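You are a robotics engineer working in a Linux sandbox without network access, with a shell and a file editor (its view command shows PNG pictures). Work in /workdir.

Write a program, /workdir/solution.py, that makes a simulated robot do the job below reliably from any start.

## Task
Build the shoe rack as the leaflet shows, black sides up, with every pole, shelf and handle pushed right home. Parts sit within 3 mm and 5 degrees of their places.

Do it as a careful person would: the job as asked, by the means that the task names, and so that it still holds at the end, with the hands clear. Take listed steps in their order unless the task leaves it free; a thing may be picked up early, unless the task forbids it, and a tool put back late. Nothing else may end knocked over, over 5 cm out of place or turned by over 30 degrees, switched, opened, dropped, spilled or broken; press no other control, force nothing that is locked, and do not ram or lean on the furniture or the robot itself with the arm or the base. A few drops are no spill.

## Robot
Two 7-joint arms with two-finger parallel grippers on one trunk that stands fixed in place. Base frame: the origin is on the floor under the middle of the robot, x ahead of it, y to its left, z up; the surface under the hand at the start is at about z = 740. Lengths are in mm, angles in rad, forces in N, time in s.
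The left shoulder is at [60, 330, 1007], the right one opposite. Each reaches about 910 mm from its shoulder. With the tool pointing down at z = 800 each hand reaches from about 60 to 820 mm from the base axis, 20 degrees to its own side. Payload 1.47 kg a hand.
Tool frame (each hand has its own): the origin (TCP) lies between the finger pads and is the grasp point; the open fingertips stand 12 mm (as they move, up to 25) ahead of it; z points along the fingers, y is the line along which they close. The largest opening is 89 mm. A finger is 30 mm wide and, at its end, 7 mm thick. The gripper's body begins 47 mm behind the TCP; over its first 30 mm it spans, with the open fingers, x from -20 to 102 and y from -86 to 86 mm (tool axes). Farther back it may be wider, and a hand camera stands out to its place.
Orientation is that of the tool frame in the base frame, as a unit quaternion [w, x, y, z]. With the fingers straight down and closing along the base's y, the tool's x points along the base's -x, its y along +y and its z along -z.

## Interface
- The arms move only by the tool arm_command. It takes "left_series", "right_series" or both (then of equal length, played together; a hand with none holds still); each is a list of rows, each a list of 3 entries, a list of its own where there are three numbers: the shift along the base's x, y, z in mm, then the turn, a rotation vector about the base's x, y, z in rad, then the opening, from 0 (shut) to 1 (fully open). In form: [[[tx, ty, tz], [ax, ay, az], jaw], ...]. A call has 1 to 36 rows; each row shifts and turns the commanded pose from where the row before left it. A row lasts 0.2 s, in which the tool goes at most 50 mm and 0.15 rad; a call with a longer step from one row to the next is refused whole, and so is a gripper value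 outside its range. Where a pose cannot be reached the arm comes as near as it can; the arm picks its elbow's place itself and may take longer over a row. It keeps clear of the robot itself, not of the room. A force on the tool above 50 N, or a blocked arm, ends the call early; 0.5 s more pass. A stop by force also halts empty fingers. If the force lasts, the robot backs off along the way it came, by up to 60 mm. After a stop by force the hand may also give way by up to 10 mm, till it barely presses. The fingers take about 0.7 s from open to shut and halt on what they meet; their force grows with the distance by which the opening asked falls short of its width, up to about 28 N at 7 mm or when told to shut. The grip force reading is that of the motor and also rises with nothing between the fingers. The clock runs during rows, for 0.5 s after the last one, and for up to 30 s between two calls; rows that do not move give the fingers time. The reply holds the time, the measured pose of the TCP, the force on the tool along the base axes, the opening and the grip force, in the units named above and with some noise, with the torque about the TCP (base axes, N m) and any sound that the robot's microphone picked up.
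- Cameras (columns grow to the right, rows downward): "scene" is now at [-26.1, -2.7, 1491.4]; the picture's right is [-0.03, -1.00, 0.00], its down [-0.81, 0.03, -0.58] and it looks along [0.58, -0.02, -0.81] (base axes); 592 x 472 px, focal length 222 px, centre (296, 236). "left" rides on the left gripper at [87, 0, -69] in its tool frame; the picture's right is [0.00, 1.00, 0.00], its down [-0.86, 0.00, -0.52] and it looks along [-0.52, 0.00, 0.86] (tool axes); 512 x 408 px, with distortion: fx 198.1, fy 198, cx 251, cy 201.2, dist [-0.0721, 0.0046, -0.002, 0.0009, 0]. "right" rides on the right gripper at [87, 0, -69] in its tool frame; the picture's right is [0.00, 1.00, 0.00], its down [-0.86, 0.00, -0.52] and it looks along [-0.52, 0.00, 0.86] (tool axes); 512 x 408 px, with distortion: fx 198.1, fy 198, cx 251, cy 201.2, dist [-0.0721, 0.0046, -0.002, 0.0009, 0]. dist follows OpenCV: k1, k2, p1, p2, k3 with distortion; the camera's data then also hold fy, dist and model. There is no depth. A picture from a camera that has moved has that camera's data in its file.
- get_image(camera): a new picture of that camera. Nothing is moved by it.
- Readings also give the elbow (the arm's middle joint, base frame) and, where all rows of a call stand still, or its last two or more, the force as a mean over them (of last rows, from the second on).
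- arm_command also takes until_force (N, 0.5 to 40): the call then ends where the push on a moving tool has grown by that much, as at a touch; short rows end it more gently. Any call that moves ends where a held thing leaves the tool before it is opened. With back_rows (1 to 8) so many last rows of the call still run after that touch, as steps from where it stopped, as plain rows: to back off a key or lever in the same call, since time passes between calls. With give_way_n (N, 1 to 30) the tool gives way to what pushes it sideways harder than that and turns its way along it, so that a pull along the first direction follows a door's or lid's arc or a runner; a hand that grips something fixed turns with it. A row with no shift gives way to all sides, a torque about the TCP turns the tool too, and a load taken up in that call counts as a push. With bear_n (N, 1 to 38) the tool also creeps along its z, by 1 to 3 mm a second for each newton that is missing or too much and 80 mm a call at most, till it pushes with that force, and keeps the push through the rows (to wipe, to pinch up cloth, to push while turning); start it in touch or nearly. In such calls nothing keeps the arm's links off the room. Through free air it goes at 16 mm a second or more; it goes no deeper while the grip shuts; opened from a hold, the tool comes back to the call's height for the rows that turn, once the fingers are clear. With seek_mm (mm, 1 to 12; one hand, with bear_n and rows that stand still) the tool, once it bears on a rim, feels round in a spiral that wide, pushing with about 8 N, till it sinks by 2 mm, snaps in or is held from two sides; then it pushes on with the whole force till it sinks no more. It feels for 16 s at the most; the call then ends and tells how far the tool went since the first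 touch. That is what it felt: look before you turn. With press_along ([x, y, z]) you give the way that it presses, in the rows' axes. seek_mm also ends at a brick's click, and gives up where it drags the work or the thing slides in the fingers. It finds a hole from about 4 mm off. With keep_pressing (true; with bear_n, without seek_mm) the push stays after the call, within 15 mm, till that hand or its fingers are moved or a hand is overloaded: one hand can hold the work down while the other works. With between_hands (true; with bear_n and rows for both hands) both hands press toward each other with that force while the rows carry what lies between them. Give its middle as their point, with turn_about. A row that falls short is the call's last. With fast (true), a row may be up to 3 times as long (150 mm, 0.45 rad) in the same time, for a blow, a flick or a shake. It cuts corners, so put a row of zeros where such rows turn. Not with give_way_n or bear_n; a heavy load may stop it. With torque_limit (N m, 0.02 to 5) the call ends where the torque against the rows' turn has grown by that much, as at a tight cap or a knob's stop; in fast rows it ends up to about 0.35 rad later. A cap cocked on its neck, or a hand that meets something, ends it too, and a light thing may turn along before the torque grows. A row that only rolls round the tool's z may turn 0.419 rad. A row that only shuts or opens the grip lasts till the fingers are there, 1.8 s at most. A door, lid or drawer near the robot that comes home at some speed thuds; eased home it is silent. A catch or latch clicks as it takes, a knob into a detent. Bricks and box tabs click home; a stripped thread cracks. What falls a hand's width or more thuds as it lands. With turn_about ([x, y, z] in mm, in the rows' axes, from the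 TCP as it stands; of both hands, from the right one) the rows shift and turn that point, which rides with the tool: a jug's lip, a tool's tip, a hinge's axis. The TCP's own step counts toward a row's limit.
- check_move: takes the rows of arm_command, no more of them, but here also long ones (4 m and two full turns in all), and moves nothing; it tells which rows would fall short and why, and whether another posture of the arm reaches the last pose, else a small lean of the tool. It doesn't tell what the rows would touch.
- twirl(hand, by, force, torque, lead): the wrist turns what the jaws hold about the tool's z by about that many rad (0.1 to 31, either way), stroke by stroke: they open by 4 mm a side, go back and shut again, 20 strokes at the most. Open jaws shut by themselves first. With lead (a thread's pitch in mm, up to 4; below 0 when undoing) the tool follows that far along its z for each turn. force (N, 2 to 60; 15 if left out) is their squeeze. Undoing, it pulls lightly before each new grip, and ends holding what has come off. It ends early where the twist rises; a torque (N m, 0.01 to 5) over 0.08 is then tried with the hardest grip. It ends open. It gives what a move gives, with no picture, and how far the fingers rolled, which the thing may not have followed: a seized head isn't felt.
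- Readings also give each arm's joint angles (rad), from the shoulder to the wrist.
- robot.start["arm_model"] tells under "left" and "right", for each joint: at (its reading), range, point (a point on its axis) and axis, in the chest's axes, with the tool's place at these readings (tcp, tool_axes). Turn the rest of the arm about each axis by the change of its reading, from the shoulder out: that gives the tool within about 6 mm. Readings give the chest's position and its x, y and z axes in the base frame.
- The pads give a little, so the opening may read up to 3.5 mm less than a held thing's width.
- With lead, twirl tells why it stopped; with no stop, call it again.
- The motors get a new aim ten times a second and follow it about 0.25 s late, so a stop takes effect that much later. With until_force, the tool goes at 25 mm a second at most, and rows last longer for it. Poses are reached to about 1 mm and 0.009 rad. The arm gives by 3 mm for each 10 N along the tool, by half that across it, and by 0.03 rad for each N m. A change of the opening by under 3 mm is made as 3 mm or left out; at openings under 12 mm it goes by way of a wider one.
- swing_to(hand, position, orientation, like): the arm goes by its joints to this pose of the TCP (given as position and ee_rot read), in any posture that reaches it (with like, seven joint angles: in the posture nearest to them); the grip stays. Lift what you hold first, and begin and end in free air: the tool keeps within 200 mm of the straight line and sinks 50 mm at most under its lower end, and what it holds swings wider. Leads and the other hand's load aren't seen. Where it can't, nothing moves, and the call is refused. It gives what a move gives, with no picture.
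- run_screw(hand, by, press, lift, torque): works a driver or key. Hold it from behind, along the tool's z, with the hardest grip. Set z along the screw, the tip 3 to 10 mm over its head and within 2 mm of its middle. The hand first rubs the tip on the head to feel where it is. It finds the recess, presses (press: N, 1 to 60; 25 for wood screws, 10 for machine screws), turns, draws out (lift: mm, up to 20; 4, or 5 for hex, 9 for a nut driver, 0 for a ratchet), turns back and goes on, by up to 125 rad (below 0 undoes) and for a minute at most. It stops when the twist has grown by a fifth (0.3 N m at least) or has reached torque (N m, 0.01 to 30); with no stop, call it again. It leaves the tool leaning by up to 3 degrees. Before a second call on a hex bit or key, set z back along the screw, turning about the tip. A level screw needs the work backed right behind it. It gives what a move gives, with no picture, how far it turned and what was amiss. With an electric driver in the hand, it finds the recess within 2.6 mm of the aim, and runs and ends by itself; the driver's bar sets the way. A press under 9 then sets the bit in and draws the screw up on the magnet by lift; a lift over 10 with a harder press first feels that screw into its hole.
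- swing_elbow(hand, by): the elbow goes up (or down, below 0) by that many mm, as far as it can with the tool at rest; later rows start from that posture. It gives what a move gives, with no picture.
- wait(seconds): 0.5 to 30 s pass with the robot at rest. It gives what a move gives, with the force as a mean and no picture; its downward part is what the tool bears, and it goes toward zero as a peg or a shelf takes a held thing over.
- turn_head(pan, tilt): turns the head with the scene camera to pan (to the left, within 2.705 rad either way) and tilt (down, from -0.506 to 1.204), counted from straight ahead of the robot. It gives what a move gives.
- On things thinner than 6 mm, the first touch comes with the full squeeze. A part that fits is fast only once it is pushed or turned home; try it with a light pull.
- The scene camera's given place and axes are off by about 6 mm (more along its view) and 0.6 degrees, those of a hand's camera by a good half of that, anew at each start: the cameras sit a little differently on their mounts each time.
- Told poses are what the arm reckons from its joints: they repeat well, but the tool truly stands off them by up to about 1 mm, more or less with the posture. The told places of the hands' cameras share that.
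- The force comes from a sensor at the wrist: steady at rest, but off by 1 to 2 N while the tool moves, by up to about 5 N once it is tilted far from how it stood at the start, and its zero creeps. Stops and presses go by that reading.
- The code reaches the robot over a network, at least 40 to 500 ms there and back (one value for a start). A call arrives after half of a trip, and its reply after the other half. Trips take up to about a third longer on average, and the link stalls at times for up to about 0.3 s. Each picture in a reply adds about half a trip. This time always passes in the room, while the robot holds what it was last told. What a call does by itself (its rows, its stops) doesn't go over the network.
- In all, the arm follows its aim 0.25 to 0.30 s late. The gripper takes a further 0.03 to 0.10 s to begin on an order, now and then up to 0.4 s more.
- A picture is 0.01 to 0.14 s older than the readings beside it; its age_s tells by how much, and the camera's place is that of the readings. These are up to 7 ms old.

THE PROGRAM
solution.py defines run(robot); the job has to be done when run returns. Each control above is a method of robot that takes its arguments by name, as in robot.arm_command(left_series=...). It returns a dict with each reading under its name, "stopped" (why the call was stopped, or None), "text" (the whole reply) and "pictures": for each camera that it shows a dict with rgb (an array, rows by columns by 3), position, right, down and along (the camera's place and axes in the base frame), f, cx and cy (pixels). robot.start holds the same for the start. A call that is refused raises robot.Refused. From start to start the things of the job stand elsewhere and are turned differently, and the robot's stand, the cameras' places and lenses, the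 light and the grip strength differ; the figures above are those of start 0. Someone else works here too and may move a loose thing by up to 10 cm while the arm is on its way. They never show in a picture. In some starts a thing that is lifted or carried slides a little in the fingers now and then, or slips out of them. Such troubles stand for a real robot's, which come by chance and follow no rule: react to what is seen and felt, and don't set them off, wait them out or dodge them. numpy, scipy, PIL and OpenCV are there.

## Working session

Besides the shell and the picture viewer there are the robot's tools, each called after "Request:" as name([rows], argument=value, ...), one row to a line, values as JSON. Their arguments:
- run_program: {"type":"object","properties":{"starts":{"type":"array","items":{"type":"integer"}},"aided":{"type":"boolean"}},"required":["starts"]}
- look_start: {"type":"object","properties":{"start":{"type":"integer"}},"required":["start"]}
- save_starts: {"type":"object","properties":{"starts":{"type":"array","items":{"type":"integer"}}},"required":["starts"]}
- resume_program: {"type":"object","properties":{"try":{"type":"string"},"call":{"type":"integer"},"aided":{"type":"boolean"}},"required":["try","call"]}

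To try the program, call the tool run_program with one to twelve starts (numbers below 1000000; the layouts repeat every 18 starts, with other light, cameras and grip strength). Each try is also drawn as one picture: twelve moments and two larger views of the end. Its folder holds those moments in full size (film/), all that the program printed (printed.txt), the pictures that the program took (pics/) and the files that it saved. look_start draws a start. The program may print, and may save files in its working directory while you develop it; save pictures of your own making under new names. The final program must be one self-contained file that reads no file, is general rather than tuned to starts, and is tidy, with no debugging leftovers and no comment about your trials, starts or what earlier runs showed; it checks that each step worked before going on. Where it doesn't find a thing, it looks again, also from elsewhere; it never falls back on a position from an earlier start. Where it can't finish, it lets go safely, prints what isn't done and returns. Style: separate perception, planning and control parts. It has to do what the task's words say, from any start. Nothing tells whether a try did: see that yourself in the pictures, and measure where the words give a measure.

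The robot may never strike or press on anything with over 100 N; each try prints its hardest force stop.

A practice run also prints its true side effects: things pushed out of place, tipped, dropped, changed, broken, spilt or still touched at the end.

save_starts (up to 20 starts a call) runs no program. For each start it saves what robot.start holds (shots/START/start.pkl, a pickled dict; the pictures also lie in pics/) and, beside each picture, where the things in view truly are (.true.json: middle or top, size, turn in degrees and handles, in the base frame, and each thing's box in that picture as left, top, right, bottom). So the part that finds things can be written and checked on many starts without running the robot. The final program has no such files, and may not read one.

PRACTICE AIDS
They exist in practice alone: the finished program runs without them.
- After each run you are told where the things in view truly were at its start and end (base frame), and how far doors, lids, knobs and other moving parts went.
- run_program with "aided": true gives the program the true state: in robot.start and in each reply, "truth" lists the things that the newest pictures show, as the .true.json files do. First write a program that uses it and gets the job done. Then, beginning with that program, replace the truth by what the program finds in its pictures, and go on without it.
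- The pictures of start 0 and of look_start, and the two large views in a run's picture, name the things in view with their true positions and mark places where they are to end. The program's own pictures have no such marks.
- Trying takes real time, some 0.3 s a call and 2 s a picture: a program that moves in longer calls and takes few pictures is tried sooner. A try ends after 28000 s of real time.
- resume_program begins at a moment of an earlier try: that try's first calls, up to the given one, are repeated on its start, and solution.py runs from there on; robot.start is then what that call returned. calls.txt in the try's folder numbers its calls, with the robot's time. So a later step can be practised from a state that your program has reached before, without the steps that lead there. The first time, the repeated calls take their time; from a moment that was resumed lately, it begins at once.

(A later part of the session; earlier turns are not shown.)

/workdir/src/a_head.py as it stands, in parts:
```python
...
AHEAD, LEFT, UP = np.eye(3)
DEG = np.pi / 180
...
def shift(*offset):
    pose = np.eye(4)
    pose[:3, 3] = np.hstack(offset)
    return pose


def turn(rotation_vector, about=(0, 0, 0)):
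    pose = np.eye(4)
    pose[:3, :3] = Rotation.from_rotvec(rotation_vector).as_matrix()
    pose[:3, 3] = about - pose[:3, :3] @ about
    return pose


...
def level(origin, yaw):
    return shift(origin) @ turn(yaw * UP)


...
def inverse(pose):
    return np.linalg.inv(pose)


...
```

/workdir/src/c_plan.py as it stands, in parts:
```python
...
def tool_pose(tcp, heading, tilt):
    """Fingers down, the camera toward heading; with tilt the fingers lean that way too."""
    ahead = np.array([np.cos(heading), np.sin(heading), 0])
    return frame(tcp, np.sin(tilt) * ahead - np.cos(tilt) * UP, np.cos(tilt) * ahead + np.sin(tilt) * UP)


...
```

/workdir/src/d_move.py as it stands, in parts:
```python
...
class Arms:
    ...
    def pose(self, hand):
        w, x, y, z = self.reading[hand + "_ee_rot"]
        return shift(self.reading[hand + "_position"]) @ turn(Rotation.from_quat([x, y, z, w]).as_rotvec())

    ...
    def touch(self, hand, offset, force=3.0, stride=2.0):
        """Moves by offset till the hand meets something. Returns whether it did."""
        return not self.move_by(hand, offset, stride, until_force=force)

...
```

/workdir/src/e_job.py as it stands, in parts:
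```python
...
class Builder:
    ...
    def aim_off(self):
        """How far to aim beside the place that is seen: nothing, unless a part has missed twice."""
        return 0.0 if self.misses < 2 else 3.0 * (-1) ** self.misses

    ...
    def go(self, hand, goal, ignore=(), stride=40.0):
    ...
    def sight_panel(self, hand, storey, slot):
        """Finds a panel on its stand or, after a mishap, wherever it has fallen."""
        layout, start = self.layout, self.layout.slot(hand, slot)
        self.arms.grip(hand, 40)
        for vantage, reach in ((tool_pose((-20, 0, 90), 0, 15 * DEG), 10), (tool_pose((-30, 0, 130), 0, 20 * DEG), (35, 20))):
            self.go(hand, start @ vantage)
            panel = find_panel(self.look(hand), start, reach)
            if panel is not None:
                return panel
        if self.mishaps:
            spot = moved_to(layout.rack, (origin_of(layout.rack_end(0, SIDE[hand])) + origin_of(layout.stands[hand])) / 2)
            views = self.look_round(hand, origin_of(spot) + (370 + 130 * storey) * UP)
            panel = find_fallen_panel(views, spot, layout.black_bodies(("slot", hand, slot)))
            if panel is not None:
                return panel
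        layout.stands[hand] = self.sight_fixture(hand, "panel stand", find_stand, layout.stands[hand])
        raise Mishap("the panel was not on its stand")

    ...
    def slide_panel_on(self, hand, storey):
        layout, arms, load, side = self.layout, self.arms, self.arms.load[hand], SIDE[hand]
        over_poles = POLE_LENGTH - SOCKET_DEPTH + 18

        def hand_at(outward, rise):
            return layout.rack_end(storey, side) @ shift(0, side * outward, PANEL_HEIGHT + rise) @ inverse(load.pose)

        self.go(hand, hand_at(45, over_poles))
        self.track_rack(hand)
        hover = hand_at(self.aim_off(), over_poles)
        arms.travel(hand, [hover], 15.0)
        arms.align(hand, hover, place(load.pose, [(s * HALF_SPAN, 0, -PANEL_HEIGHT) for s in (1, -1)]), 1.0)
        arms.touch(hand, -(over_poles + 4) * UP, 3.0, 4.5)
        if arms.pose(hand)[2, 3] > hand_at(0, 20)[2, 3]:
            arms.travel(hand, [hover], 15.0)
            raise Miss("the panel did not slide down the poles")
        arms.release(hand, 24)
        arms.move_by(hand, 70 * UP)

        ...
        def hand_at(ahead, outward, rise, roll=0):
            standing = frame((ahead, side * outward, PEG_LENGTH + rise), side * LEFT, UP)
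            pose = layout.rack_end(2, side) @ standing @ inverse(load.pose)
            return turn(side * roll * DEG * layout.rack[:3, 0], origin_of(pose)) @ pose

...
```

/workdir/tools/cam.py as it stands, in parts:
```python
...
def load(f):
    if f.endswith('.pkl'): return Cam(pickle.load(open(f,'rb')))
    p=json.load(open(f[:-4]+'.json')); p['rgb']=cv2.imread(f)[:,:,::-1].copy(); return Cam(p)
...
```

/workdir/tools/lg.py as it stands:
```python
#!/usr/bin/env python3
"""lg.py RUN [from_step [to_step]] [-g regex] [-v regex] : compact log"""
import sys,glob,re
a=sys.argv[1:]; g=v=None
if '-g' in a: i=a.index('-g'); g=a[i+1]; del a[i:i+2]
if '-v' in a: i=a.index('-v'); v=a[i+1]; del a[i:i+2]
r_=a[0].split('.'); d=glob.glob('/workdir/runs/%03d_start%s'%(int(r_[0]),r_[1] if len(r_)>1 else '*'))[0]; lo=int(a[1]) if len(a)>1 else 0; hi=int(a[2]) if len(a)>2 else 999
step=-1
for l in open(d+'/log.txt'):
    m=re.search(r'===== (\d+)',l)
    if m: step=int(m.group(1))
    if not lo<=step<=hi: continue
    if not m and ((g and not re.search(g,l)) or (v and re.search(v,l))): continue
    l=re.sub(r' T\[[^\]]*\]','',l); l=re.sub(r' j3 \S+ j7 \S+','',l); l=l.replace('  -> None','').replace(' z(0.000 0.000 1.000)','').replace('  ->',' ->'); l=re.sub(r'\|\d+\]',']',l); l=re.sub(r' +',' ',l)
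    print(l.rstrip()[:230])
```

```bash
cd /workdir; cat src/c_plan.py src/dev.py src/f_run.py; cat tmp/x_lean.py; cat tmp/d5.py; cat tmp/x_drop2.py
```

```text
# ======================================================================================
# Planning
# ======================================================================================

UPPER_ARM, FOREARM = 297.7, 351.1
WRIST_BACK, WRIST_ASIDE = 247.0, 76.0
EASY_STRETCH, FAIR_STRETCH, FULL_STRETCH = 600.0, 615.0, 636.0   # from the shoulder to the wrist
EASY_FOLD, FULL_FOLD = 128.0, 108.0
CAMERA_IN_TOOL = np.array([87.0, 0.0, -69.0])


class Layout:
    """Where the parts are believed to be, and what of the rack stands."""

    def __init__(self):
        self.rack = None          # pose of the base shelf
        self.block = self.leaflet = None
        self.full_holes = list(range(8))
        self.spare_shelves, self.stands, self.spare_handles = {}, {}, {}
        self.full_slots = {hand: [-1, 1] for hand in HANDS}
        self.top_level = 0
        self.rack_poles, self.rack_panels, self.rack_handles = [], [], []

    def fence_off_leaflet(self):
        """The leaflet leans back from behind the left spare shelf, to the left of the block."""
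        to_rack = inverse(self.rack)
        behind = place(to_rack @ self.spare_shelves["left"], [corner(*signs) for signs in CORNERS])[:, 0].max()
        beside = place(to_rack @ self.block, (0, BLOCK_SIZE[1] / 2, 0))[1]
        self.leaflet = self.rack @ shift(behind + 15, beside + 20 + LEAFLET_SIZE[1] / 2, 0) @ turn(LEAFLET_LEAN * LEFT)

    def shelf(self, storey):
        return self.rack @ shift(0, 0, storey * TIER)

    def socket(self, storey, signs):
        return place(self.shelf(storey), corner(*signs))

    def open_sockets(self, storey):
        return [signs for signs in CORNERS if (storey, signs) not in self.rack_poles and signs[1] not in self.rack_handles]

    def pole_top(self, storey, signs):
        return self.socket(storey, signs) + (POLE_LENGTH - SOCKET_DEPTH) * UP

    def rack_end(self, storey, side):
        """The pose midway between the mouths of the two sockets at one end of a shelf."""
        return self.shelf(storey) @ shift(0, side * HALF_LENGTH, SHELF_HEIGHT)

    def topmost_at(self, side):
        """What stands on this end of the top shelf, apart from poles."""
        return "handle" if side in self.rack_handles else "panel" if (self.top_level, side) in self.rack_panels else None

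    def hole_floor(self, hole):
        return place(self.block, hole_in_block(hole, BLOCK_FLOOR))

    def empty_holes(self):
        return [hole for hole in range(8) if hole not in self.full_holes]

    def slot(self, hand, slot):
        """The pose of the middle of a panel's top edge; slot 1 is the one further from the rack."""
        return self.stands[hand] @ shift(0, slot * SIDE[hand] * PANEL_PITCH / 2, STAND_SIZE[2] + PANEL_HEIGHT)

    def boxes(self):
        """Everything that is in the way, by name: the pose of its foot's middle, and its size."""
        pole = (2 * POLE_RADIUS + 4, 2 * POLE_RADIUS + 4, POLE_LENGTH)
        shelf = (2 * HALF_SPAN + 17, 2 * HALF_LENGTH + 17, SHELF_HEIGHT)
        panel = (2 * (HALF_SPAN + SLEEVE_RADIUS), 2 * SLEEVE_RADIUS, PANEL_HEIGHT)
        boxes = {"table": (shift(600, 0, TABLE_Z - 40), (860, 1800, 40))}
        if self.rack is None:
            return boxes
        boxes["block"] = (self.block, BLOCK_SIZE)
        boxes["leaflet"] = (self.leaflet, LEAFLET_SIZE)
        boxes.update({("hole", hole): (shift(self.hole_floor(hole)), pole) for hole in self.full_holes})
        boxes.update({("spare", hand): (pose, shelf) for hand, pose in self.spare_shelves.items()})
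        for hand, slots in self.full_slots.items():
            boxes.update({("slot", hand, slot): (self.slot(hand, slot) @ shift(-PANEL_HEIGHT * UP), panel) for slot in slots})
        boxes.update({("shelf", storey): (self.shelf(storey), shelf) for storey in range(self.top_level + 1)})
        for storey, signs in self.rack_poles:
            boxes["pole", storey, signs] = (shift(self.pole_top(storey, signs) - POLE_LENGTH * UP), pole)
        boxes.update({("panel", storey, side): (self.rack_end(storey, side), panel) for storey, side in self.rack_panels})
        boxes.update({("handle", side): (self.rack_end(2, side), panel[:2] + (62,)) for side in self.rack_handles})
        return boxes

    def black_bodies(self, missing):
        """The corners of each shelf and panel but the missing one."""
        return [place(foot, np.array(list(itertools.product((-0.5, 0.5), (-0.5, 0.5), (0, 1)))) * size)
                for name, (foot, size) in self.boxes().items()
                if name != missing and name[0] in ("spare", "shelf", "slot", "panel")]


def tool_pose(tcp, heading, tilt):
    """Fingers down, the camera toward heading; with tilt the fingers lean that way too."""
    ahead = np.array([np.cos(heading), np.sin(heading), 0])
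    return frame(tcp, np.sin(tilt) * ahead - np.cos(tilt) * UP, np.cos(tilt) * ahead + np.sin(tilt) * UP)


def viewing_pose(target, heading, tilt, distance, off_axis=22 * DEG):
    """The tool pose from which the hand's camera sees target, that far off the fingers' direction."""
    sight = CAMERA_IN_TOOL + distance * np.array([-np.sin(off_axis), 0, np.cos(off_axis)])
    return tool_pose(target, heading, tilt) @ shift(-sight)


def stages(start, route, most_turn=0.7):
    """Cuts a route into parts, none of which turns the hand by much more than most_turn."""
    stage, turned = [], 0.0
    for goal in route:
        angle = np.linalg.norm(difference(start, goal)[1])
        count = int(angle / most_turn) + 1
        for k in range(count):
            if stage and turned + angle / count > most_turn:
                yield stage
                stage, turned = [], 0.0
            stage.append(blend(start, goal, (k + 1) / count))
            turned += angle / count
        start = goal
    yield stage


def tilts_near(liked, least, most):
    """Tilts between two limits in degrees, each with a cost that grows away from the liked one."""
    return {tilt * DEG: abs(tilt - liked) / 2.5 for tilt in range(least, most + 1, 5)}


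def hand_balls(opening):
    """Balls (x, y, z, radius) in the tool frame that cover the gripper and its camera."""
    tip, gap = fingertip_reach(opening), opening / 2
    balls = [(92, 0, -80, 20), (60, 0, -106, 10), (0, 0, -195, 41), (0, 0, -247, 48), (0, 0, -68, 25)]
    for s in (1, -1):
        balls += [(x, s * (gap + 3.5), tip - 5, 5) for x in (-10, 10)]
        balls += [(x, s * (gap + 6), tip - 22, 8) for x in (-8, 8)]
        balls += [(0, s * (gap + 9), tip - 42, 14), (0, s * (gap + 26), -48, 14), (0, s * (46 + 0.6 * gap), -52, 13)]
        balls += [(-43, s * 8, z, 15) for z in (-86, -106)]
        balls += [(0, s * 27, -70, 26), (0, s * 20, -110, 32), (0, s * 10, -150, 39)]
    return np.array(balls, float)


def rod_balls(a, b, radius):
    points = spaced(a, b, max(2 * radius, 20))
    return np.column_stack([points, np.full(len(points), radius)])


class Planner:
    """Chooses among hand poses and ways by how well the arm reaches and keeps clear."""

    def __init__(self, robot, layout):
        self.layout = layout
        chest = np.array(robot.start["chest position"])
        self.shoulder = {hand: chest + robot.start["arm_model"][hand]["point"][0] for hand in HANDS}

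    def bearing(self, hand, point):
        """The direction from the shoulder to a point, seen from above."""
        offset = point - self.shoulder[hand]
        return np.arctan2(offset[1], offset[0])

    def wrists(self, hand, poses):
        along = poses[..., :3, 2]
        back = poses[..., :3, 3] - WRIST_BACK * along
        home = self.shoulder[hand] - back
        return back + WRIST_ASIDE * unit(home - along * np.sum(home * along, axis=-1, keepdims=True))

    def stretch(self, hand, poses):
        return np.linalg.norm(self.wrists(hand, poses) - self.shoulder[hand], axis=-1)

    def elbow_droop(self, hand, pose, elbow):
        """How far the elbow is under the highest place that it can have with the hand at this pose."""
        line = unit(self.wrists(hand, pose) - self.shoulder[hand])
        arm = elbow - self.shoulder[hand]
        bulge = arm - line * (arm @ line)
        return np.linalg.norm(bulge) * np.hypot(line[0], line[1]) - bulge[2]

    def balls(self, hand, poses, opening, load=None):
        """For each pose, balls that cover the hand, what it holds, the wrist and the forearm."""
        local = hand_balls(opening) if load is None else np.vstack([hand_balls(opening), load])
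        centres = np.einsum("nij,kj->nki", poses[:, :3, :3], local[:, :3]) + poses[:, None, :3, 3]
        wrists = self.wrists(hand, poses)
        home = unit(self.shoulder[hand] - wrists)
        rise = unit(UP - home * home[:, 2:])
        span = self.stretch(hand, poses)[:, None]
        angle = np.arccos(np.clip((FOREARM ** 2 + span ** 2 - UPPER_ARM ** 2) / (2 * FOREARM * span), -1, 1)) + 0.15
        lengths = np.array([0, 60, 120, 180, 240, 300])[None, :, None]
        arm = wrists[:, None] + lengths * (np.cos(angle) * home + np.sin(angle) * rise)[:, None]
        return np.concatenate([centres, arm], axis=1), np.concatenate([local[:, 3], [56, 50, 48, 48, 52, 56]])

    def gaps(self, hand, poses, opening, load=None, ignore=()):
        """For each pose, the least distance between the arm with its load and anything else."""
        centres, radii = self.balls(hand, poses, opening, load)
        least = np.full(len(poses), np.inf)
        for name, (foot, size) in self.layout.boxes().items():
            if name not in ignore:
                outside = np.abs(place(inverse(foot @ shift(0, 0, size[2] / 2)), centres)) - np.divide(size, 2)
                distance = np.linalg.norm(np.maximum(outside, 0), axis=-1) + np.minimum(outside.max(axis=-1), 0)
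                least = np.minimum(least, (distance - radii).min(axis=1))
        return least

    def strain(self, hand, path, opening, load=None, ignore=(), margin=25.0):
        """What speaks against a path: coming near things, and stretching or folding the arm far."""
        poses = [path[0]]
        for start, end in zip(path, path[1:]):
            offset, rotation = difference(start, end)
            count = int(max(np.linalg.norm(offset) / 25, np.linalg.norm(rotation) / 0.12)) + 1
            poses += [blend(start, end, (k + 1) / count) for k in range(count)]
        poses = np.array(poses)
        gaps, stretch = self.gaps(hand, poses, opening, load, ignore), self.stretch(hand, poses)
        crowding = np.sum(np.maximum(margin - gaps, 0) ** 2) / margin + 100 * max(4 - gaps.min(), 0)
        effort = max(stretch.max() - EASY_STRETCH, EASY_FOLD - stretch.min(), 0)
        excess = max(stretch.max() - FULL_STRETCH, FULL_FOLD - stretch.min(), 0)
        return crowding + effort ** 2 / 30 + 100 * excess

    def within_reach(self, hand, pose, most_tilt=0):
        """The pose, tilted by up to most_tilt degrees and then drawn toward the shoulder, as far as the arm needs."""
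        home = unit((self.shoulder[hand] - origin_of(pose)) * (1, 1, 0))
        for _ in range(most_tilt // 5):
            if self.stretch(hand, pose) > FAIR_STRETCH:
                pose = turn(5 * DEG * np.cross(UP, home), origin_of(pose)) @ pose
        for _ in range(3):
            pose = shift(home * max(self.stretch(hand, pose) - FAIR_STRETCH, 0)) @ pose
        return pose

    def route(self, hand, start, goal, opening, load=None, ignore=()):
        """Poses that lead from start to goal: straight, or up and over."""
        routes = [[goal]]
        for rise, most_tilt in itertools.product((0, 40, 80, 130, 180, 240), (0, 30)):
            height = max(start[2, 3], goal[2, 3]) + rise
            over = [self.within_reach(hand, shift((height - pose[2, 3]) * UP) @ pose, most_tilt) for pose in (start, goal)]
            routes.append(over + [goal])

        def cost(route):
            length = np.linalg.norm(np.diff([origin_of(pose) for pose in [start] + route], axis=0), axis=1).sum()
            return length / 10 + self.strain(hand, [start] + route, opening, load, ignore, margin=45.0)

        return min(routes, key=cost)

    def best_stance(self, hand, point, path_for, opening, manners, ignore=(), swings=(0, -15, 15, -30, 30, -50, 50, -75, 75)):
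        """The heading and manner for working at a point; path_for gives the poses that they lead to.

        manners holds the choices other than the heading, such as tilts, each with what speaks against it.
        """
        def cost(stance):
            swing, manner = stance
            path = path_for(self.bearing(hand, point) + swing * DEG, manner)
            return abs(swing) / 5 + manners[manner] + self.strain(hand, path, opening, None, ignore)

        swing, manner = min(itertools.product(swings, manners), key=cost)
        return self.bearing(hand, point) + swing * DEG, manner

    def best_hold(self, hand, holds, paths, opening, ignore=()):
        """Of the hand's poses on a part, in order of liking, the one that suits the part's paths best."""
        def cost(index):
            return 2 * index + sum(self.strain(hand, [pose @ holds[index] for pose in path], opening, None, ignore)
                                   for path in paths)

        return holds[min(range(len(holds)), key=cost)]

    def rest(self, hand):
        """A pose off to the hand's side, clear of the rack and of the other arm."""
        y = SIDE[hand] * 400.0 if self.layout.rack is None else self.layout.rack[1, 3] + SIDE[hand] * 440.0
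        tcp = np.array([300.0, y, 1180.0])
        return tool_pose(tcp, self.bearing(hand, tcp), 0)


# ---------------------------------------------------------------- development harness
import pickle, os, time, traceback, functools
np.set_printoptions(precision=1, suppress=True, linewidth=200)
class Spy:
    def __init__(s, robot): s.r=robot; s.n=0; s.start=robot.start; s.Refused=robot.Refused; s.npic=0; s.t=0; s.truth=None
    def __getattr__(s, name):
        f=getattr(s.r,name)
        def g(**kw):
            s.n+=1; r=f(**kw)
            if 'truth' in r: s.truth=r['truth']
            if not T0 and s.truth and name=='get_image': T0.extend(s.truth)
            s.t=r.get('clock',s.t)
            if name!='get_image':
                for l in r['text'].split('\n'):
                    if not l.startswith(('clock','left_','right_','chest','head pan','left joints allow','right joints allow','stops so far')) and 'changed by as much as was asked' not in l: log('  >>',l[:200])
            return r
        return g
SPY=None; BUILDER=None; T0=[]; LOG=open('log.txt','w')
def log(*a): print('[%d|%.0f]'%(SPY.n,SPY.t),*a,file=LOG,flush=True)
def fmt(v):
    if isinstance(v,np.ndarray) and v.shape==(4,4):
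        return '<%.1f %.1f %.1f y%.2f z(%.3f %.3f %.3f)>'%(*v[:3,3],yaw_of(v)/DEG,*v[:3,2])
    if isinstance(v,(tuple,list)): return '('+', '.join(fmt(x) for x in v)+')'
    if isinstance(v,dict): return '{'+', '.join('%s:%s'%(k,fmt(x)) for k,x in v.items())+'}'
    if isinstance(v,(float,np.floating)): return '%.3f'%v
    if isinstance(v,View): return 'V%s'%getattr(v,'id','')
    if callable(v): return getattr(v,'__name__','f')
    return str(v)
def trace(name,owner=None,args=False,after=None):
    f=getattr(owner,name) if owner else globals()[name]
    @functools.wraps(f)
    def g(*a,**k):
        r=f(*a,**k)
        log(name,fmt(a[1 if owner else 0:]) if args else '','->',fmt(r),after(*a) if after else '')
        return r
    if owner: setattr(owner,name,g)
    else: globals()[name]=g
def swivel(s,hand):
    m=SPY.start['arm_model'][hand]; q=s.reading[hand+'_joint angles']; T=np.eye(4)
    for a,p,at,qq in list(zip(m['axis'],m['point'],m['at'],q))[:4]: T=T@turn(unit(a)*(qq-at),np.array(p))
    S=np.array(m['point'][0]); W=place(T,m['point'][5])-S; E=place(T,m['point'][3])-S; w=unit(W); e=unit(E-w*(E@w)); up=unit(UP-w*w[2])
    return SIDE[hand]*np.arctan2(e@np.cross(up,w),e@up)/DEG
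def armstate(s,hand,*a):
    r=s.reading; return '%s at %s F%s T%s o%.1f j3 %.2f j7 %.2f sw%.0f'%(hand,fmt(s.pose(hand)),s.force(hand),r[hand+'_wrist_torque'],s.opening(hand),r[hand+'_joint angles'][2],r[hand+'_joint angles'][6],swivel(s,hand))+(' other %s'%s.force(OTHER[hand]) if abs(s.force(OTHER[hand])[2])>5 else '')
for n in [n for n in list(globals()) if n.startswith('find_') and n!='find_bore']+['solve_mount']: trace(n)
for n in ('travel','align','grip','touch','press','ease_off','steady_force','swing_to','raise_elbow'): trace(n,Arms,after=armstate)
trace('best_stance',Planner); trace('best_hold',Planner); trace('end_is_on_poles',Builder); trace('track_rack',Builder); trace('press_home',Builder)
_route=Planner.route
def route(s,hand,start,goal,opening,load=None,ignore=()):
    r=_route(s,hand,start,goal,opening,load,ignore); path=[start]+r
    ps=np.array([blend(a,b,k/12) for a,b in zip(path,path[1:]) for k in range(13)])
    log('route',[tuple(np.round(origin_of(p)).astype(int).tolist()) for p in r],'gap %.0f stretch %.0f'%(s.gaps(hand,ps,opening,load,ignore).min(),s.stretch(hand,ps).max())); return r
Planner.route=route
_vinit=View.__init__
def vinit(s,picture,pose=None):
    _vinit(s,picture,pose); s.picture=picture; s.id=SPY.n
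View.__init__=vinit
def saveview(v,name,**kw):
    p={k:x for k,x in v.picture.items() if k!='rgb'}
    cv2.imwrite('v%04d.png'%v.id,v.picture['rgb'][:,:,::-1]); pickle.dump(dict(picture=p,pose=v.pose,name=name,truth=SPY.truth,**kw),open('v%04d.pkl'%v.id,'wb')); log('view',v.id,name)
    for h in HANDS:
      l=BUILDER and BUILDER.arms.load[h]
      if l and SPY.truth:
        kind,mid={'hole':('pole',(0,0,79)),'slot':('panel',(0,0,-60)),'spare':('shelf',(0,0,23)),'spare handle':('handle',(25,0,0))}.get(l.source[0],('pole',(0,0,79)))
        c=place(BUILDER.arms.pose(h)@l.pose,mid); ts=[t for t in SPY.truth if t['name'].endswith(kind)]
        if ts:
            t=min(ts,key=lambda t:np.linalg.norm(t['centre']-c)); log('   HELD',kind,'truth-belief',np.array(t['centre'])-c,'tilt',t['tilt'],'yaw',t['yaw'])
    if SPY.truth and TRUTH: log('   truth',' '.join('%s%s|%s,%s'%(t['name'].split()[-1][:2],[int(c) for c in t['centre']],t['yaw'],t['tilt']) for t in SPY.truth if t['name'].split()[-1] in TRUTH and not any(u['name']==t['name'] and np.linalg.norm(np.subtract(u['centre'],t['centre']))<4 for u in T0)))
_fh=Cameras.from_hand; _ov=Cameras.overview
def fh(s,hand,tool,opening):
    v=_fh(s,hand,tool,opening); saveview(v,hand,tool=tool,opening=opening); return v
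def ov(s,*a):
    v=_ov(s,*a); saveview(v,'scene'); return v
Cameras.from_hand=fh; Cameras.overview=ov
def getstate(b):
    return dict(layout=b.layout.__dict__,aim=b.arms.aim,jaw=b.arms.jaw,load={h:l and l.__dict__ for h,l in b.arms.load.items()},reading={k:v for k,v in b.arms.reading.items() if k not in('pictures','truth')},
      cameras={k:v for k,v in b.cameras.__dict__.items() if k!='robot'},own={k:v for k,v in b.__dict__.items() if k not in('arms','cameras','layout','planner','robot','steps','withdraw')},n=SPY.n)
def restore_loads(b,st):
    for h,l in st.get('load',{}).items():
        if l: b.arms.load[h]=Load.__new__(Load); b.arms.load[h].__dict__.update(l)
def run(robot):
    global SPY,BUILDER
    SPY=Spy(robot); first=0
    if RESUME:
        st=pickle.load(open(RESUME,'rb')); SPY.start=st['start']; first=st['step']; SPY.n=st['n']
    b=BUILDER=Builder(SPY)
    if RESUME:
        b.layout.__dict__.update(st['layout']); b.arms.aim=st['aim']; b.arms.jaw=st['jaw']; b.arms.reading=st['reading']; restore_loads(b,st); b.cameras.__dict__.update(st['cameras']); b.__dict__.update(st['own'])
    t0=time.process_time(); steps=b.steps()
    def wrap(i,name,method):
        def g(*a):
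            if not os.path.exists('s%02d.pkl'%i): pickle.dump(dict(getstate(b),start=SPY.start,step=i),open('s%02d.pkl'%i,'wb'))
            log('=====',i,name)
            try: return method(*a)
            except Exception as e:
                log('EXC',traceback.format_exc()[-900:] if not isinstance(e,Mishap) else repr(e)); print('(step',i,'call %d)'%SPY.n,end=' '); raise
        return g
    todo=[(name,wrap(i,name,m),a) for i,(name,m,a) in enumerate(steps)][first:STOP]
    b.steps=lambda: todo
    if STOP: b.withdraw=lambda hand: None
    nsteps=len(todo)
    print('NOT DONE',b.build()[:1])
    pickle.dump(dict(getstate(b),start=SPY.start,step=first+nsteps),open('s%02d.pkl'%(first+nsteps),'wb'))
    print('calls',SPY.n,'clock',SPY.t,'cpu %.0f'%(time.process_time()-t0))


def run(robot):
    not_done = Builder(robot).build()
    print("Not done: " + "; ".join(not_done) + "." if not_done else "The shoe rack is built.")

RNG=np.random.default_rng(os.getpid())
def insert_pole(self, hand, storey, signs):
    layout, arms, load = self.layout, self.arms, self.arms.load[hand]
    socket, tip = layout.socket(storey, signs), origin_of(load.pose)

    def above_socket(heading, tilt):
        return [level(socket + rise * UP, heading) @ inverse(load.pose) for rise in (20, -SOCKET_DEPTH)]

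    heading, _ = self.planner.best_stance(hand, socket, above_socket, 10, {0: 0}, swings=(0, -20, 20, -40, 40))
    self.go(hand, level(socket + 25 * UP, heading) @ shift(-45, 0, 0) @ inverse(load.pose))
    socket = self.sight_sockets(hand, storey, [signs])[signs]
    hover = level(socket + 16 * UP, heading) @ shift(self.aim_off(), 0, 0) @ inverse(load.pose)
    arms.travel(hand, [hover], 15.0)
    arms.align(hand, hover, tip, 0.6)
    entered = True
    with contextlib.suppress(Slip):     # a pole that slips here lands in its socket, as pressing will show
        arms.touch(hand, -29 * UP, 4.0)
        entered = place(arms.pose(hand), tip)[2] < socket[2] - FREE_DEPTH / 2
        variant = int(RNG.integers(4))
        if entered and variant in (0, 2):
            arms.touch(hand, -14 * UP, 19.0)
        if entered and variant in (1, 2):
            arms.follow(hand, [turn(signs[0] * (3 if variant == 1 else 4) * DEG * layout.rack[:3, 1], socket - 4 * UP) @ arms.pose(hand)], 4.0)
    if not entered:
        arms.travel(hand, [shift(10 * UP) @ hover], 10.0)
        self.feel_for_tip(hand, place(layout.shelf(storey), corner(0.4 * signs[0], 0.7 * signs[1], CLOTH_FELT_TOP)), heading)
        raise Miss("the pole did not go into its socket")
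    arms.release(hand, 26)
    layout.full_holes.remove(load.source[1])
    layout.rack_poles.append((storey, signs))
    arms.move_by(hand, (max(POLE_GRIPS) + 42) * UP)
    self.look(hand); near = lambda kind, p: min([t for t in SPY.truth if t['name'].endswith(kind)], key=lambda t: np.linalg.norm(t['centre'] - p))
    t = near('pole', socket + 70 * UP)
    log('LEAN', variant, storey, signs[0], signs[1], t['tilt'], *np.round((t['centre'] - socket) @ layout.rack[:3, :3], 1))

Builder.insert_pole=insert_pole
_send=Arms.send; _press=Arms.press; INP=[False]
def send(s,hand,rows,**o):
    r=_send(s,hand,rows,**o)
    if INP[0]: log('PSTEP',*s.force(hand),*np.round(origin_of(s.pose(hand)),1),*s.reading[hand+'_wrist_torque'])
    return r
def press(s,*a):
    INP[0]=True
    try: return _press(s,*a)
    finally: INP[0]=False
Arms.send=send; Arms.press=press
import sys,os; sys.path.insert(0,'/workdir/tmp')
from dropset import *
from multiprocessing import Pool
G={}; loadsrc(G,('a_head','b_see','c_plan')); exec(os.environ.get('CFG',''),G); globals().update({k:v for k,v in G.items() if not k.startswith('__')})
np.set_printoptions(precision=1,suppress=True,linewidth=200)
C=dropcases(); PANEL_MIDDLE=-60*UP
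def truth_of(c,views,L):
    side=SIDE[c['hand']]; known=[place(L.slot(c['hand'],s),PANEL_MIDDLE) for s in L.full_slots[c['hand']]]+[place(L.rack_end(st,sd),60*UP) for st,sd in L.rack_panels]
    for v in views:
        for t in v.meta['truth']:
            if t['name'].endswith('panel') and (t['centre'][1]-L.rack[1,3])*side>0 and all(np.linalg.norm(t['centre']-k)>12 for k in known): return t
_fit=G['fit']; SUP=[]
def fit2(*a,**k):
    r=_fit(*a,**k); SUP.append(r[1]); return r
G['fit']=fit2
def job(k):
    c=C[k]; L=Layout(); L.__dict__.update(c['state']['layout']); hand=c['hand']; SUP.clear()
    views=[loadview(G,c['run'],n) for n in c['views']]; t=truth_of(c,views,L); t0=time.process_time()
    mid=(origin_of(L.rack_end(0,SIDE[hand]))+origin_of(L.slot(*c['state']['slot'][1:])))/2; mid[2]=TABLE_Z
    p=G['find_fallen_panel'](views,moved_to(L.rack,mid),L.black_bodies(None))
    if p is None: return (k,None,'%d %s none %.2f'%(k,c['run'],max(SUP)),True)
    e=place(p,PANEL_MIDDLE)-t['centre']
    return (k,p,'%d %s %s sup %.2f %s yaw %.0f tilt %.0f (%d)  %.1fs'%(k,c['run'],hand,max(SUP),e,(yaw_of(p)/DEG-t['yaw'])%180-90,np.arccos(abs(p[2,2]))/DEG-min(t['tilt'],180-t['tilt']),t['tilt'],time.process_time()-t0),abs(e).max()>2.5 or max(SUP)<0.37)
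if __name__=='__main__':
    with Pool(2) as Q: R=Q.map(job,list(map(int,sys.argv[1:])) or range(len(C)))
    for r in R:
        if r[3]: print(r[2])
    pickle.dump([r[1] for r in R],open('/workdir/tmp/fallen_poses.pkl','wb'))

_slide=Builder.slide_panel_on; DROPPED=set()
def slide(s,hand,storey):
    if (hand,storey) in DROPPED: return _slide(s,hand,storey)
    DROPPED.add((hand,storey))
    rng=np.random.default_rng(int(abs(SPY.start['pictures']['scene']['position'][0])*1000)%100000+(hand=='left')+2*storey)
    layout,arms,load,side=s.layout,s.arms,s.arms.load[hand],SIDE[hand]
    def at(out,rise): return layout.rack_end(storey,side)@shift(0,side*out,PANEL_HEIGHT+rise)@inverse(load.pose)
    over=POLE_LENGTH-SOCKET_DEPTH+18; mode=rng.random()
    if mode<0.6: path=s.planner.route(hand,arms.aim[hand],at(45,over),2,load.balls(),[load.source]); stride=40
    else:
        s.go(hand,at(45,over)); s.track_rack(hand); path=[at(0,over),at(0,over-50)]; stride=8
    rows=[]; start=arms.aim[hand]; poses=[]
    for g in path:
        o,r=difference(start,g); n=int(max(np.linalg.norm(o)/stride,np.linalg.norm(r)/.13))+1
        rows+=[[(o/n).tolist(),(r/n).tolist(),0.0] for _ in range(n)]; poses+=[blend(start,g,(i+1)/n) for i in range(n)]; start=g
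    k=int(rng.integers(0,len(rows))); arms.load[hand]=None; arms.jaw[hand]=0.3
    rows=rows[:k+3]
    for r in rows[k:]: r[2]=0.3
    arms.aim[hand]=poses[len(rows)-1]
    log('DROP',storey,mode<0.6,k,len(poses)); arms.send(hand,rows); arms.grip(hand,0)
    raise Slip('test drop %s %d/%d'%('route' if mode<0.6 else 'slide',k,len(poses)))
Builder.slide_panel_on=slide
```

```bash
cd /workdir; cp -r src tmp/src_bak8; python3 tools/lg.py 66.92 -g '=====|EXC|DROP|fallen|HELD panel|touch' | cut -c1-220 | sed -n 1,200p | grep -n -A40 "===== 7" | head -90; cat tmp/dropset.py; cat tmp/d7.py
```

```text
20:[199] ===== 7 right panel on shelf 1
21-[208] DROP 0 True 2 4
22-[210] EXC Slip('test drop route 2/4')
23:[210] ===== 7 right panel on shelf 1
24-[229] find_fallen_panel -> <478.2 -348.9 883.6 y-4.76 z(-0.138 -0.103 0.985)>
25-[237] HELD panel truth-belief [-0.1 0.1 2.2] tilt 0 yaw -92.0
26-[241] touch -> True right at <496.3 -279.9 907.6 y-1.94 z(0.086 -0.005 -0.996)> F[-0.6 0.3 0.6] o1.5 sw-2
27-[243] ===== 8 left panel on shelf 1
28-[253] DROP 0 True 1 4
29-[255] EXC Slip('test drop route 1/4')
30-[255] ===== 8 left panel on shelf 1
31-[268] HELD panel truth-belief [-8.3 1.1 13.5] tilt 7 yaw -92.0
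32-[274] touch -> True left at <506.8 125.9 1027.2 y-2.06 z(0.096 -0.006 -0.995)> F[ 0.3 0.4 -0.4] o1.5 sw-1
33-[275] EXC Miss('the panel did not slide down the poles')
34-[275] ===== 8 left panel on shelf 1
35-[277] HELD panel truth-belief [-8.9 1.2 14.3] tilt 9 yaw -91.0
36-[279] touch -> True left at <506.0 126.1 1023.0 y-1.48 z(0.094 -0.005 -0.996)> F[ 0.3 0.4 -0.2] o1.5 sw-1
37-[280] EXC Miss('the panel did not slide down the poles')
38-[280] ===== 8 left panel on shelf 1
39-[282] HELD panel truth-belief [-9.2 1.1 14.9] tilt 10 yaw -91.0
40-[286] touch -> False left at <506.2 130.1 905.6 y-1.48 z(0.098 -0.005 -0.995)> F[ 0.1 0.7 -0.1] o1.5 sw2
41-[288] ===== 9 shelf 2
42-[307] touch -> True left at <266.5 412.2 787.4 y88.89 z(0.118 -0.088 -0.989)> F[0.2 0. 1.4] o22.8 sw19
43-[320] touch -> True left at <516.5 122.5 972.8 y-3.13 z(-0.096 -0.185 -0.978)> F[0.4 0.7 0.4] o12.9 sw-4
44-[322] touch -> False left at <517.3 121.8 972.6 y-3.13 z(-0.096 -0.185 -0.978)> F[0.5 0.5 8.5] o12.9 sw-4
45-[331] touch -> True right at <508.7 -283.7 979.6 y5.97 z(0.086 0.006 -0.996)> F[-0.2 0.6 0.7] o0.0 sw-3
46-[343] touch -> True left at <525.9 114.6 980.7 y-24.28 z(0.085 -0.033 -0.996)> F[ 0.4 -0.2 -0.4] o0.0 sw-2
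47-[355] touch -> True right at <508.6 -284.0 970.2 y5.85 z(0.089 0.011 -0.996)> F[-0.5 0.3 1.1] o0.0 sw-3
48-[365] touch -> True left at <525.4 114.9 971.3 y-24.86 z(0.077 -0.031 -0.997)> F[0.3 0.5 0.4] o0.0 sw-2
49-[373] ===== 10 front left pole on shelf 2
50-[397] touch -> True left at <410.8 125.8 1099.6 y-30.30 z(0.077 -0.044 -0.996)> F[0.2 0.2 0.3] o9.9 sw8
51-[398] touch -> False left at <412.3 124.8 1098.1 y-30.19 z(0.092 -0.052 -0.994)> F[ 0.1 0.6 17.9] o9.9 sw8
52-[403] touch -> True left at <410.1 127.2 1129.7 y-29.84 z(0.080 -0.040 -0.996)> F[0.4 0.1 1. ] o0.0 sw7
53-[411] ===== 11 rear left pole on shelf 2
54-[431] touch -> True left at <614.8 116.7 1099.8 y-20.88 z(0.081 -0.035 -0.996)> F[0.3 0.8 0.2] o9.9 sw-10
55-[432] touch -> False left at <615.3 117.0 1098.6 y-20.76 z(0.096 -0.042 -0.995)> F[-0.9 0.6 15.6] o9.9 sw-9
56-[439] touch -> True left at <609.6 118.5 1130.8 y-20.94 z(0.165 -0.061 -0.984)> F[0.4 0.1 0.5] o0.0 sw-7
57-[449] ===== 12 front right pole on shelf 2
58-[471] touch -> True right at <395.7 -277.3 1101.4 y8.49 z(0.001 -0.008 -1.000)> F[-0.1 0.3 0.8] o9.9 sw-11
59-[472] touch -> False right at <397.3 -277.1 1099.1 y8.50 z(0.019 -0.009 -1.000)> F[ 0.1 0.1 18.3] o9.9 sw-11
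60-[477] touch -> True right at <393.5 -278.7 1130.0 y8.61 z(0.089 0.013 -0.996)> F[-0.1 0.3 1.1] o0.0 sw-12
61-[485] ===== 13 rear right pole on shelf 2
62-[500] touch -> True right at <598.8 -287.1 1100.4 y4.59 z(-0.004 0.002 -1.000)> F[-0.4 -0.4 0.5] o9.9 sw4
63-[501] touch -> False right at <599.9 -286.9 1098.9 y4.59 z(0.016 0.001 -1.000)> F[ 0. -0.2 16.3] o9.9 sw4
import sys,re; sys.path.insert(0,'/workdir/tools')
from t import *
def dropcases():
    C=[]
    for d in sorted(glob.glob('/workdir/runs/05[45]_*')):
        run='%d.%s'%(int(d.split('/')[-1][:3]),d.split('start')[1]); L=open(d+'/log.txt').read().split('\n')
        for i,l in enumerate(L):
            if '] DROP' in l:
                vs=[(int(m[1]),m[2]) for x in L[i:] if (m:=re.search(r'\] view (\d+) (\w+)',x))][:6]
                hand=vs[0][1]; st=pickle.load(open(d+'/drop_%s.pkl'%hand,'rb'))
                C.append(dict(run=run,hand=hand,views=[v[0] for v in vs],state=st,storey=int(l.split('DROP')[1].split()[0])))
    return C
import sys,os,re; sys.path.insert(0,'/workdir/tools')
from t import *
G={}; loadsrc(G,('a_head','b_see','c_plan')); exec(os.environ.get('CFG',''),G); globals().update({k:v for k,v in G.items() if not k.startswith('__')})
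np.set_printoptions(precision=1,suppress=True,linewidth=200)
run,step,last=sys.argv[1],int(sys.argv[2]),int(sys.argv[3])
vs=[int(m[1]) for x in open(rundir(run)+'/log.txt') if (m:=re.search(r'\] view (\d+) ',x)) and int(m[1])<=last][-6:]
views=[loadview(G,run,n) for n in vs]; hand=views[0].meta['name']; L=Layout(); L.__dict__.update(loadstate(run,step)['layout'])
_fit=G['fit']; F=[]
def fit2(*a,**k):
    r=_fit(*a,**k); F.append(r); print(place(a[2],-60*UP),a[2][:3,2]*100,'->',place(r[0],-60*UP),r[0][:3,2]*100,round(r[1],2)); return r
G['fit']=fit2
spot=moved_to(L.rack,(origin_of(L.rack_end(0,SIDE[hand]))+origin_of(L.stands[hand]))/2); B=L.black_bodies(('slot',hand,min(L.full_slots[hand])))
G['find_fallen_panel'](views,spot,B)
best=max(F,key=lambda f:f[1])[0]
montage([draw(v.without(B),v.rgb,[(panel_outline,best)],2,(60,0,460,300)) for v in views],'/workdir/tmp/m.png',2400)
```

```bash
cd /workdir; python3 - <<'E'
import re
p='src/e_job.py'; s=open(p).read()
def rep(a,b):
    global s
    assert s.count(a)==1,(s.count(a),a); s=s.replace(a,b)
rep('''        hover = level(socket + 16 * UP, heading) @ shift(self.aim_off(), 0, 0) @ inverse(load.pose)
''','''        # The push that wedges a pole tips it away from the arm. It is to end leaning slightly out of the rack.
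        lean = turn((0.75 * signs[0] - 1.75) * DEG * LEFT)
        hover = level(socket + 16 * UP, heading) @ shift(self.aim_off(), 0, 0) @ lean @ inverse(load.pose)
''')
rep('''        arms.touch(hand, -(over_poles + 4) * UP, 3.0, 4.5)
        if arms.pose(hand)[2, 3] > hand_at(0, 20)[2, 3]:
''','''        landed = arms.touch(hand, -(over_poles + 12) * UP, 3.0, 4.5)
        if not landed or arms.pose(hand)[2, 3] > hand_at(0, 20)[2, 3]:
''')
rep('''        for vantage, reach in ((tool_pose((-20, 0, 90), 0, 15 * DEG), 10), (tool_pose((-30, 0, 130), 0, 20 * DEG), (35, 20))):
            self.go(hand, start @ vantage)
''','''        close, wide = (tool_pose((-20, 0, 90), 0, 15 * DEG), 10), (tool_pose((-30, 0, 130), 0, 20 * DEG), (35, 20))
        for vantage, reach in [close] if self.mishaps else [close, wide]:
            self.go(hand, start @ vantage)
''')
open(p,'w').write(s)
E
python3 tools/lg.py 66.84 -g '=====|EXC|DROP|fallen|HELD panel|find_panel' | cut -c1-200 | grep -B3 -A25 DROP | sed -n 1,70p
```

```text
[192] find_panel
[194] find_panel -> <510.4 -195.9 872.0 y-6.20>
[203] HELD panel truth-belief [ 0.2 -0.5 0.7] tilt 0 yaw -91.0
[203] DROP 0 False 9 13
[205] EXC Slip('test drop slide 9/13')
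[205] ===== 7 right panel on shelf 1
[208] find_panel
[210] find_panel
[223] find_fallen_panel -> <498.5 -137.4 905.3 y-0.54 z(-0.000 -0.002 1.000)>
[223] ===== 8 left panel on shelf 1
[229] find_panel -> <484.0 326.7 872.0 y-1.06>
[237] HELD panel truth-belief [-0.9 0. -0.3] tilt 0 yaw -91.0
[237] DROP 0 False 1 13
[239] EXC Slip('test drop slide 1/13')
[239] ===== 8 left panel on shelf 1
[242] find_panel
[244] find_panel
[257] find_fallen_panel -> <552.6 283.3 859.0 y-6.33 z(-0.005 0.002 1.000)>
[267] HELD panel truth-belief [-0.3 -0. 1.2] tilt 0 yaw -91.0
[273] ===== 9 shelf 2
[361] ===== 10 front left pole on shelf 2
[397] ===== 11 rear left pole on shelf 2
[428] ===== 12 front right pole on shelf 2
[462] ===== 13 rear right pole on shelf 2
[495] ===== 14 right panel on shelf 2
[498] find_panel
[500] find_panel -> <505.0 -245.9 872.0 y-6.13>
[506] DROP 1 True 2 7
[508] EXC Slip('test drop route 2/7')
[508] ===== 14 right panel on shelf 2
[511] find_panel
[513] find_panel -> <500.6 -224.8 872.0 y-4.28>
[521] HELD panel truth-belief [-0.7 -0.1 -0.5] tilt 0 yaw -91.0
[529] ===== 15 left panel on shelf 2
[533] find_panel -> <484.5 376.5 872.0 y-1.06>
[542] HELD panel truth-belief [-0.1 0.2 0.1] tilt 0 yaw -91.0
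[542] DROP 1 False 6 13
[544] EXC Slip('test drop slide 6/13')
[544] ===== 15 left panel on shelf 2
[547] find_panel
[549] find_panel
[562] find_fallen_panel
[564] EXC Mishap('the panel was not on its stand')
[564] ===== 15 left panel on shelf 2
[567] find_panel
[569] find_panel
[582] find_fallen_panel
[584] EXC Mishap('the panel was not on its stand')
[584] ===== 15 left panel on shelf 2
[587] find_panel
[589] find_panel
[602] find_fallen_panel
[604] EXC Mishap('the panel was not on its stand')
[604] ===== 15 left panel on shelf 2
[608] find_panel
[610] find_panel
[623] find_fallen_panel
[625] EXC Mishap('the panel was not on its stand')
[625] ===== 15 left panel on shelf 2
[628] find_panel
[630] find_panel
[643] find_fallen_panel
```

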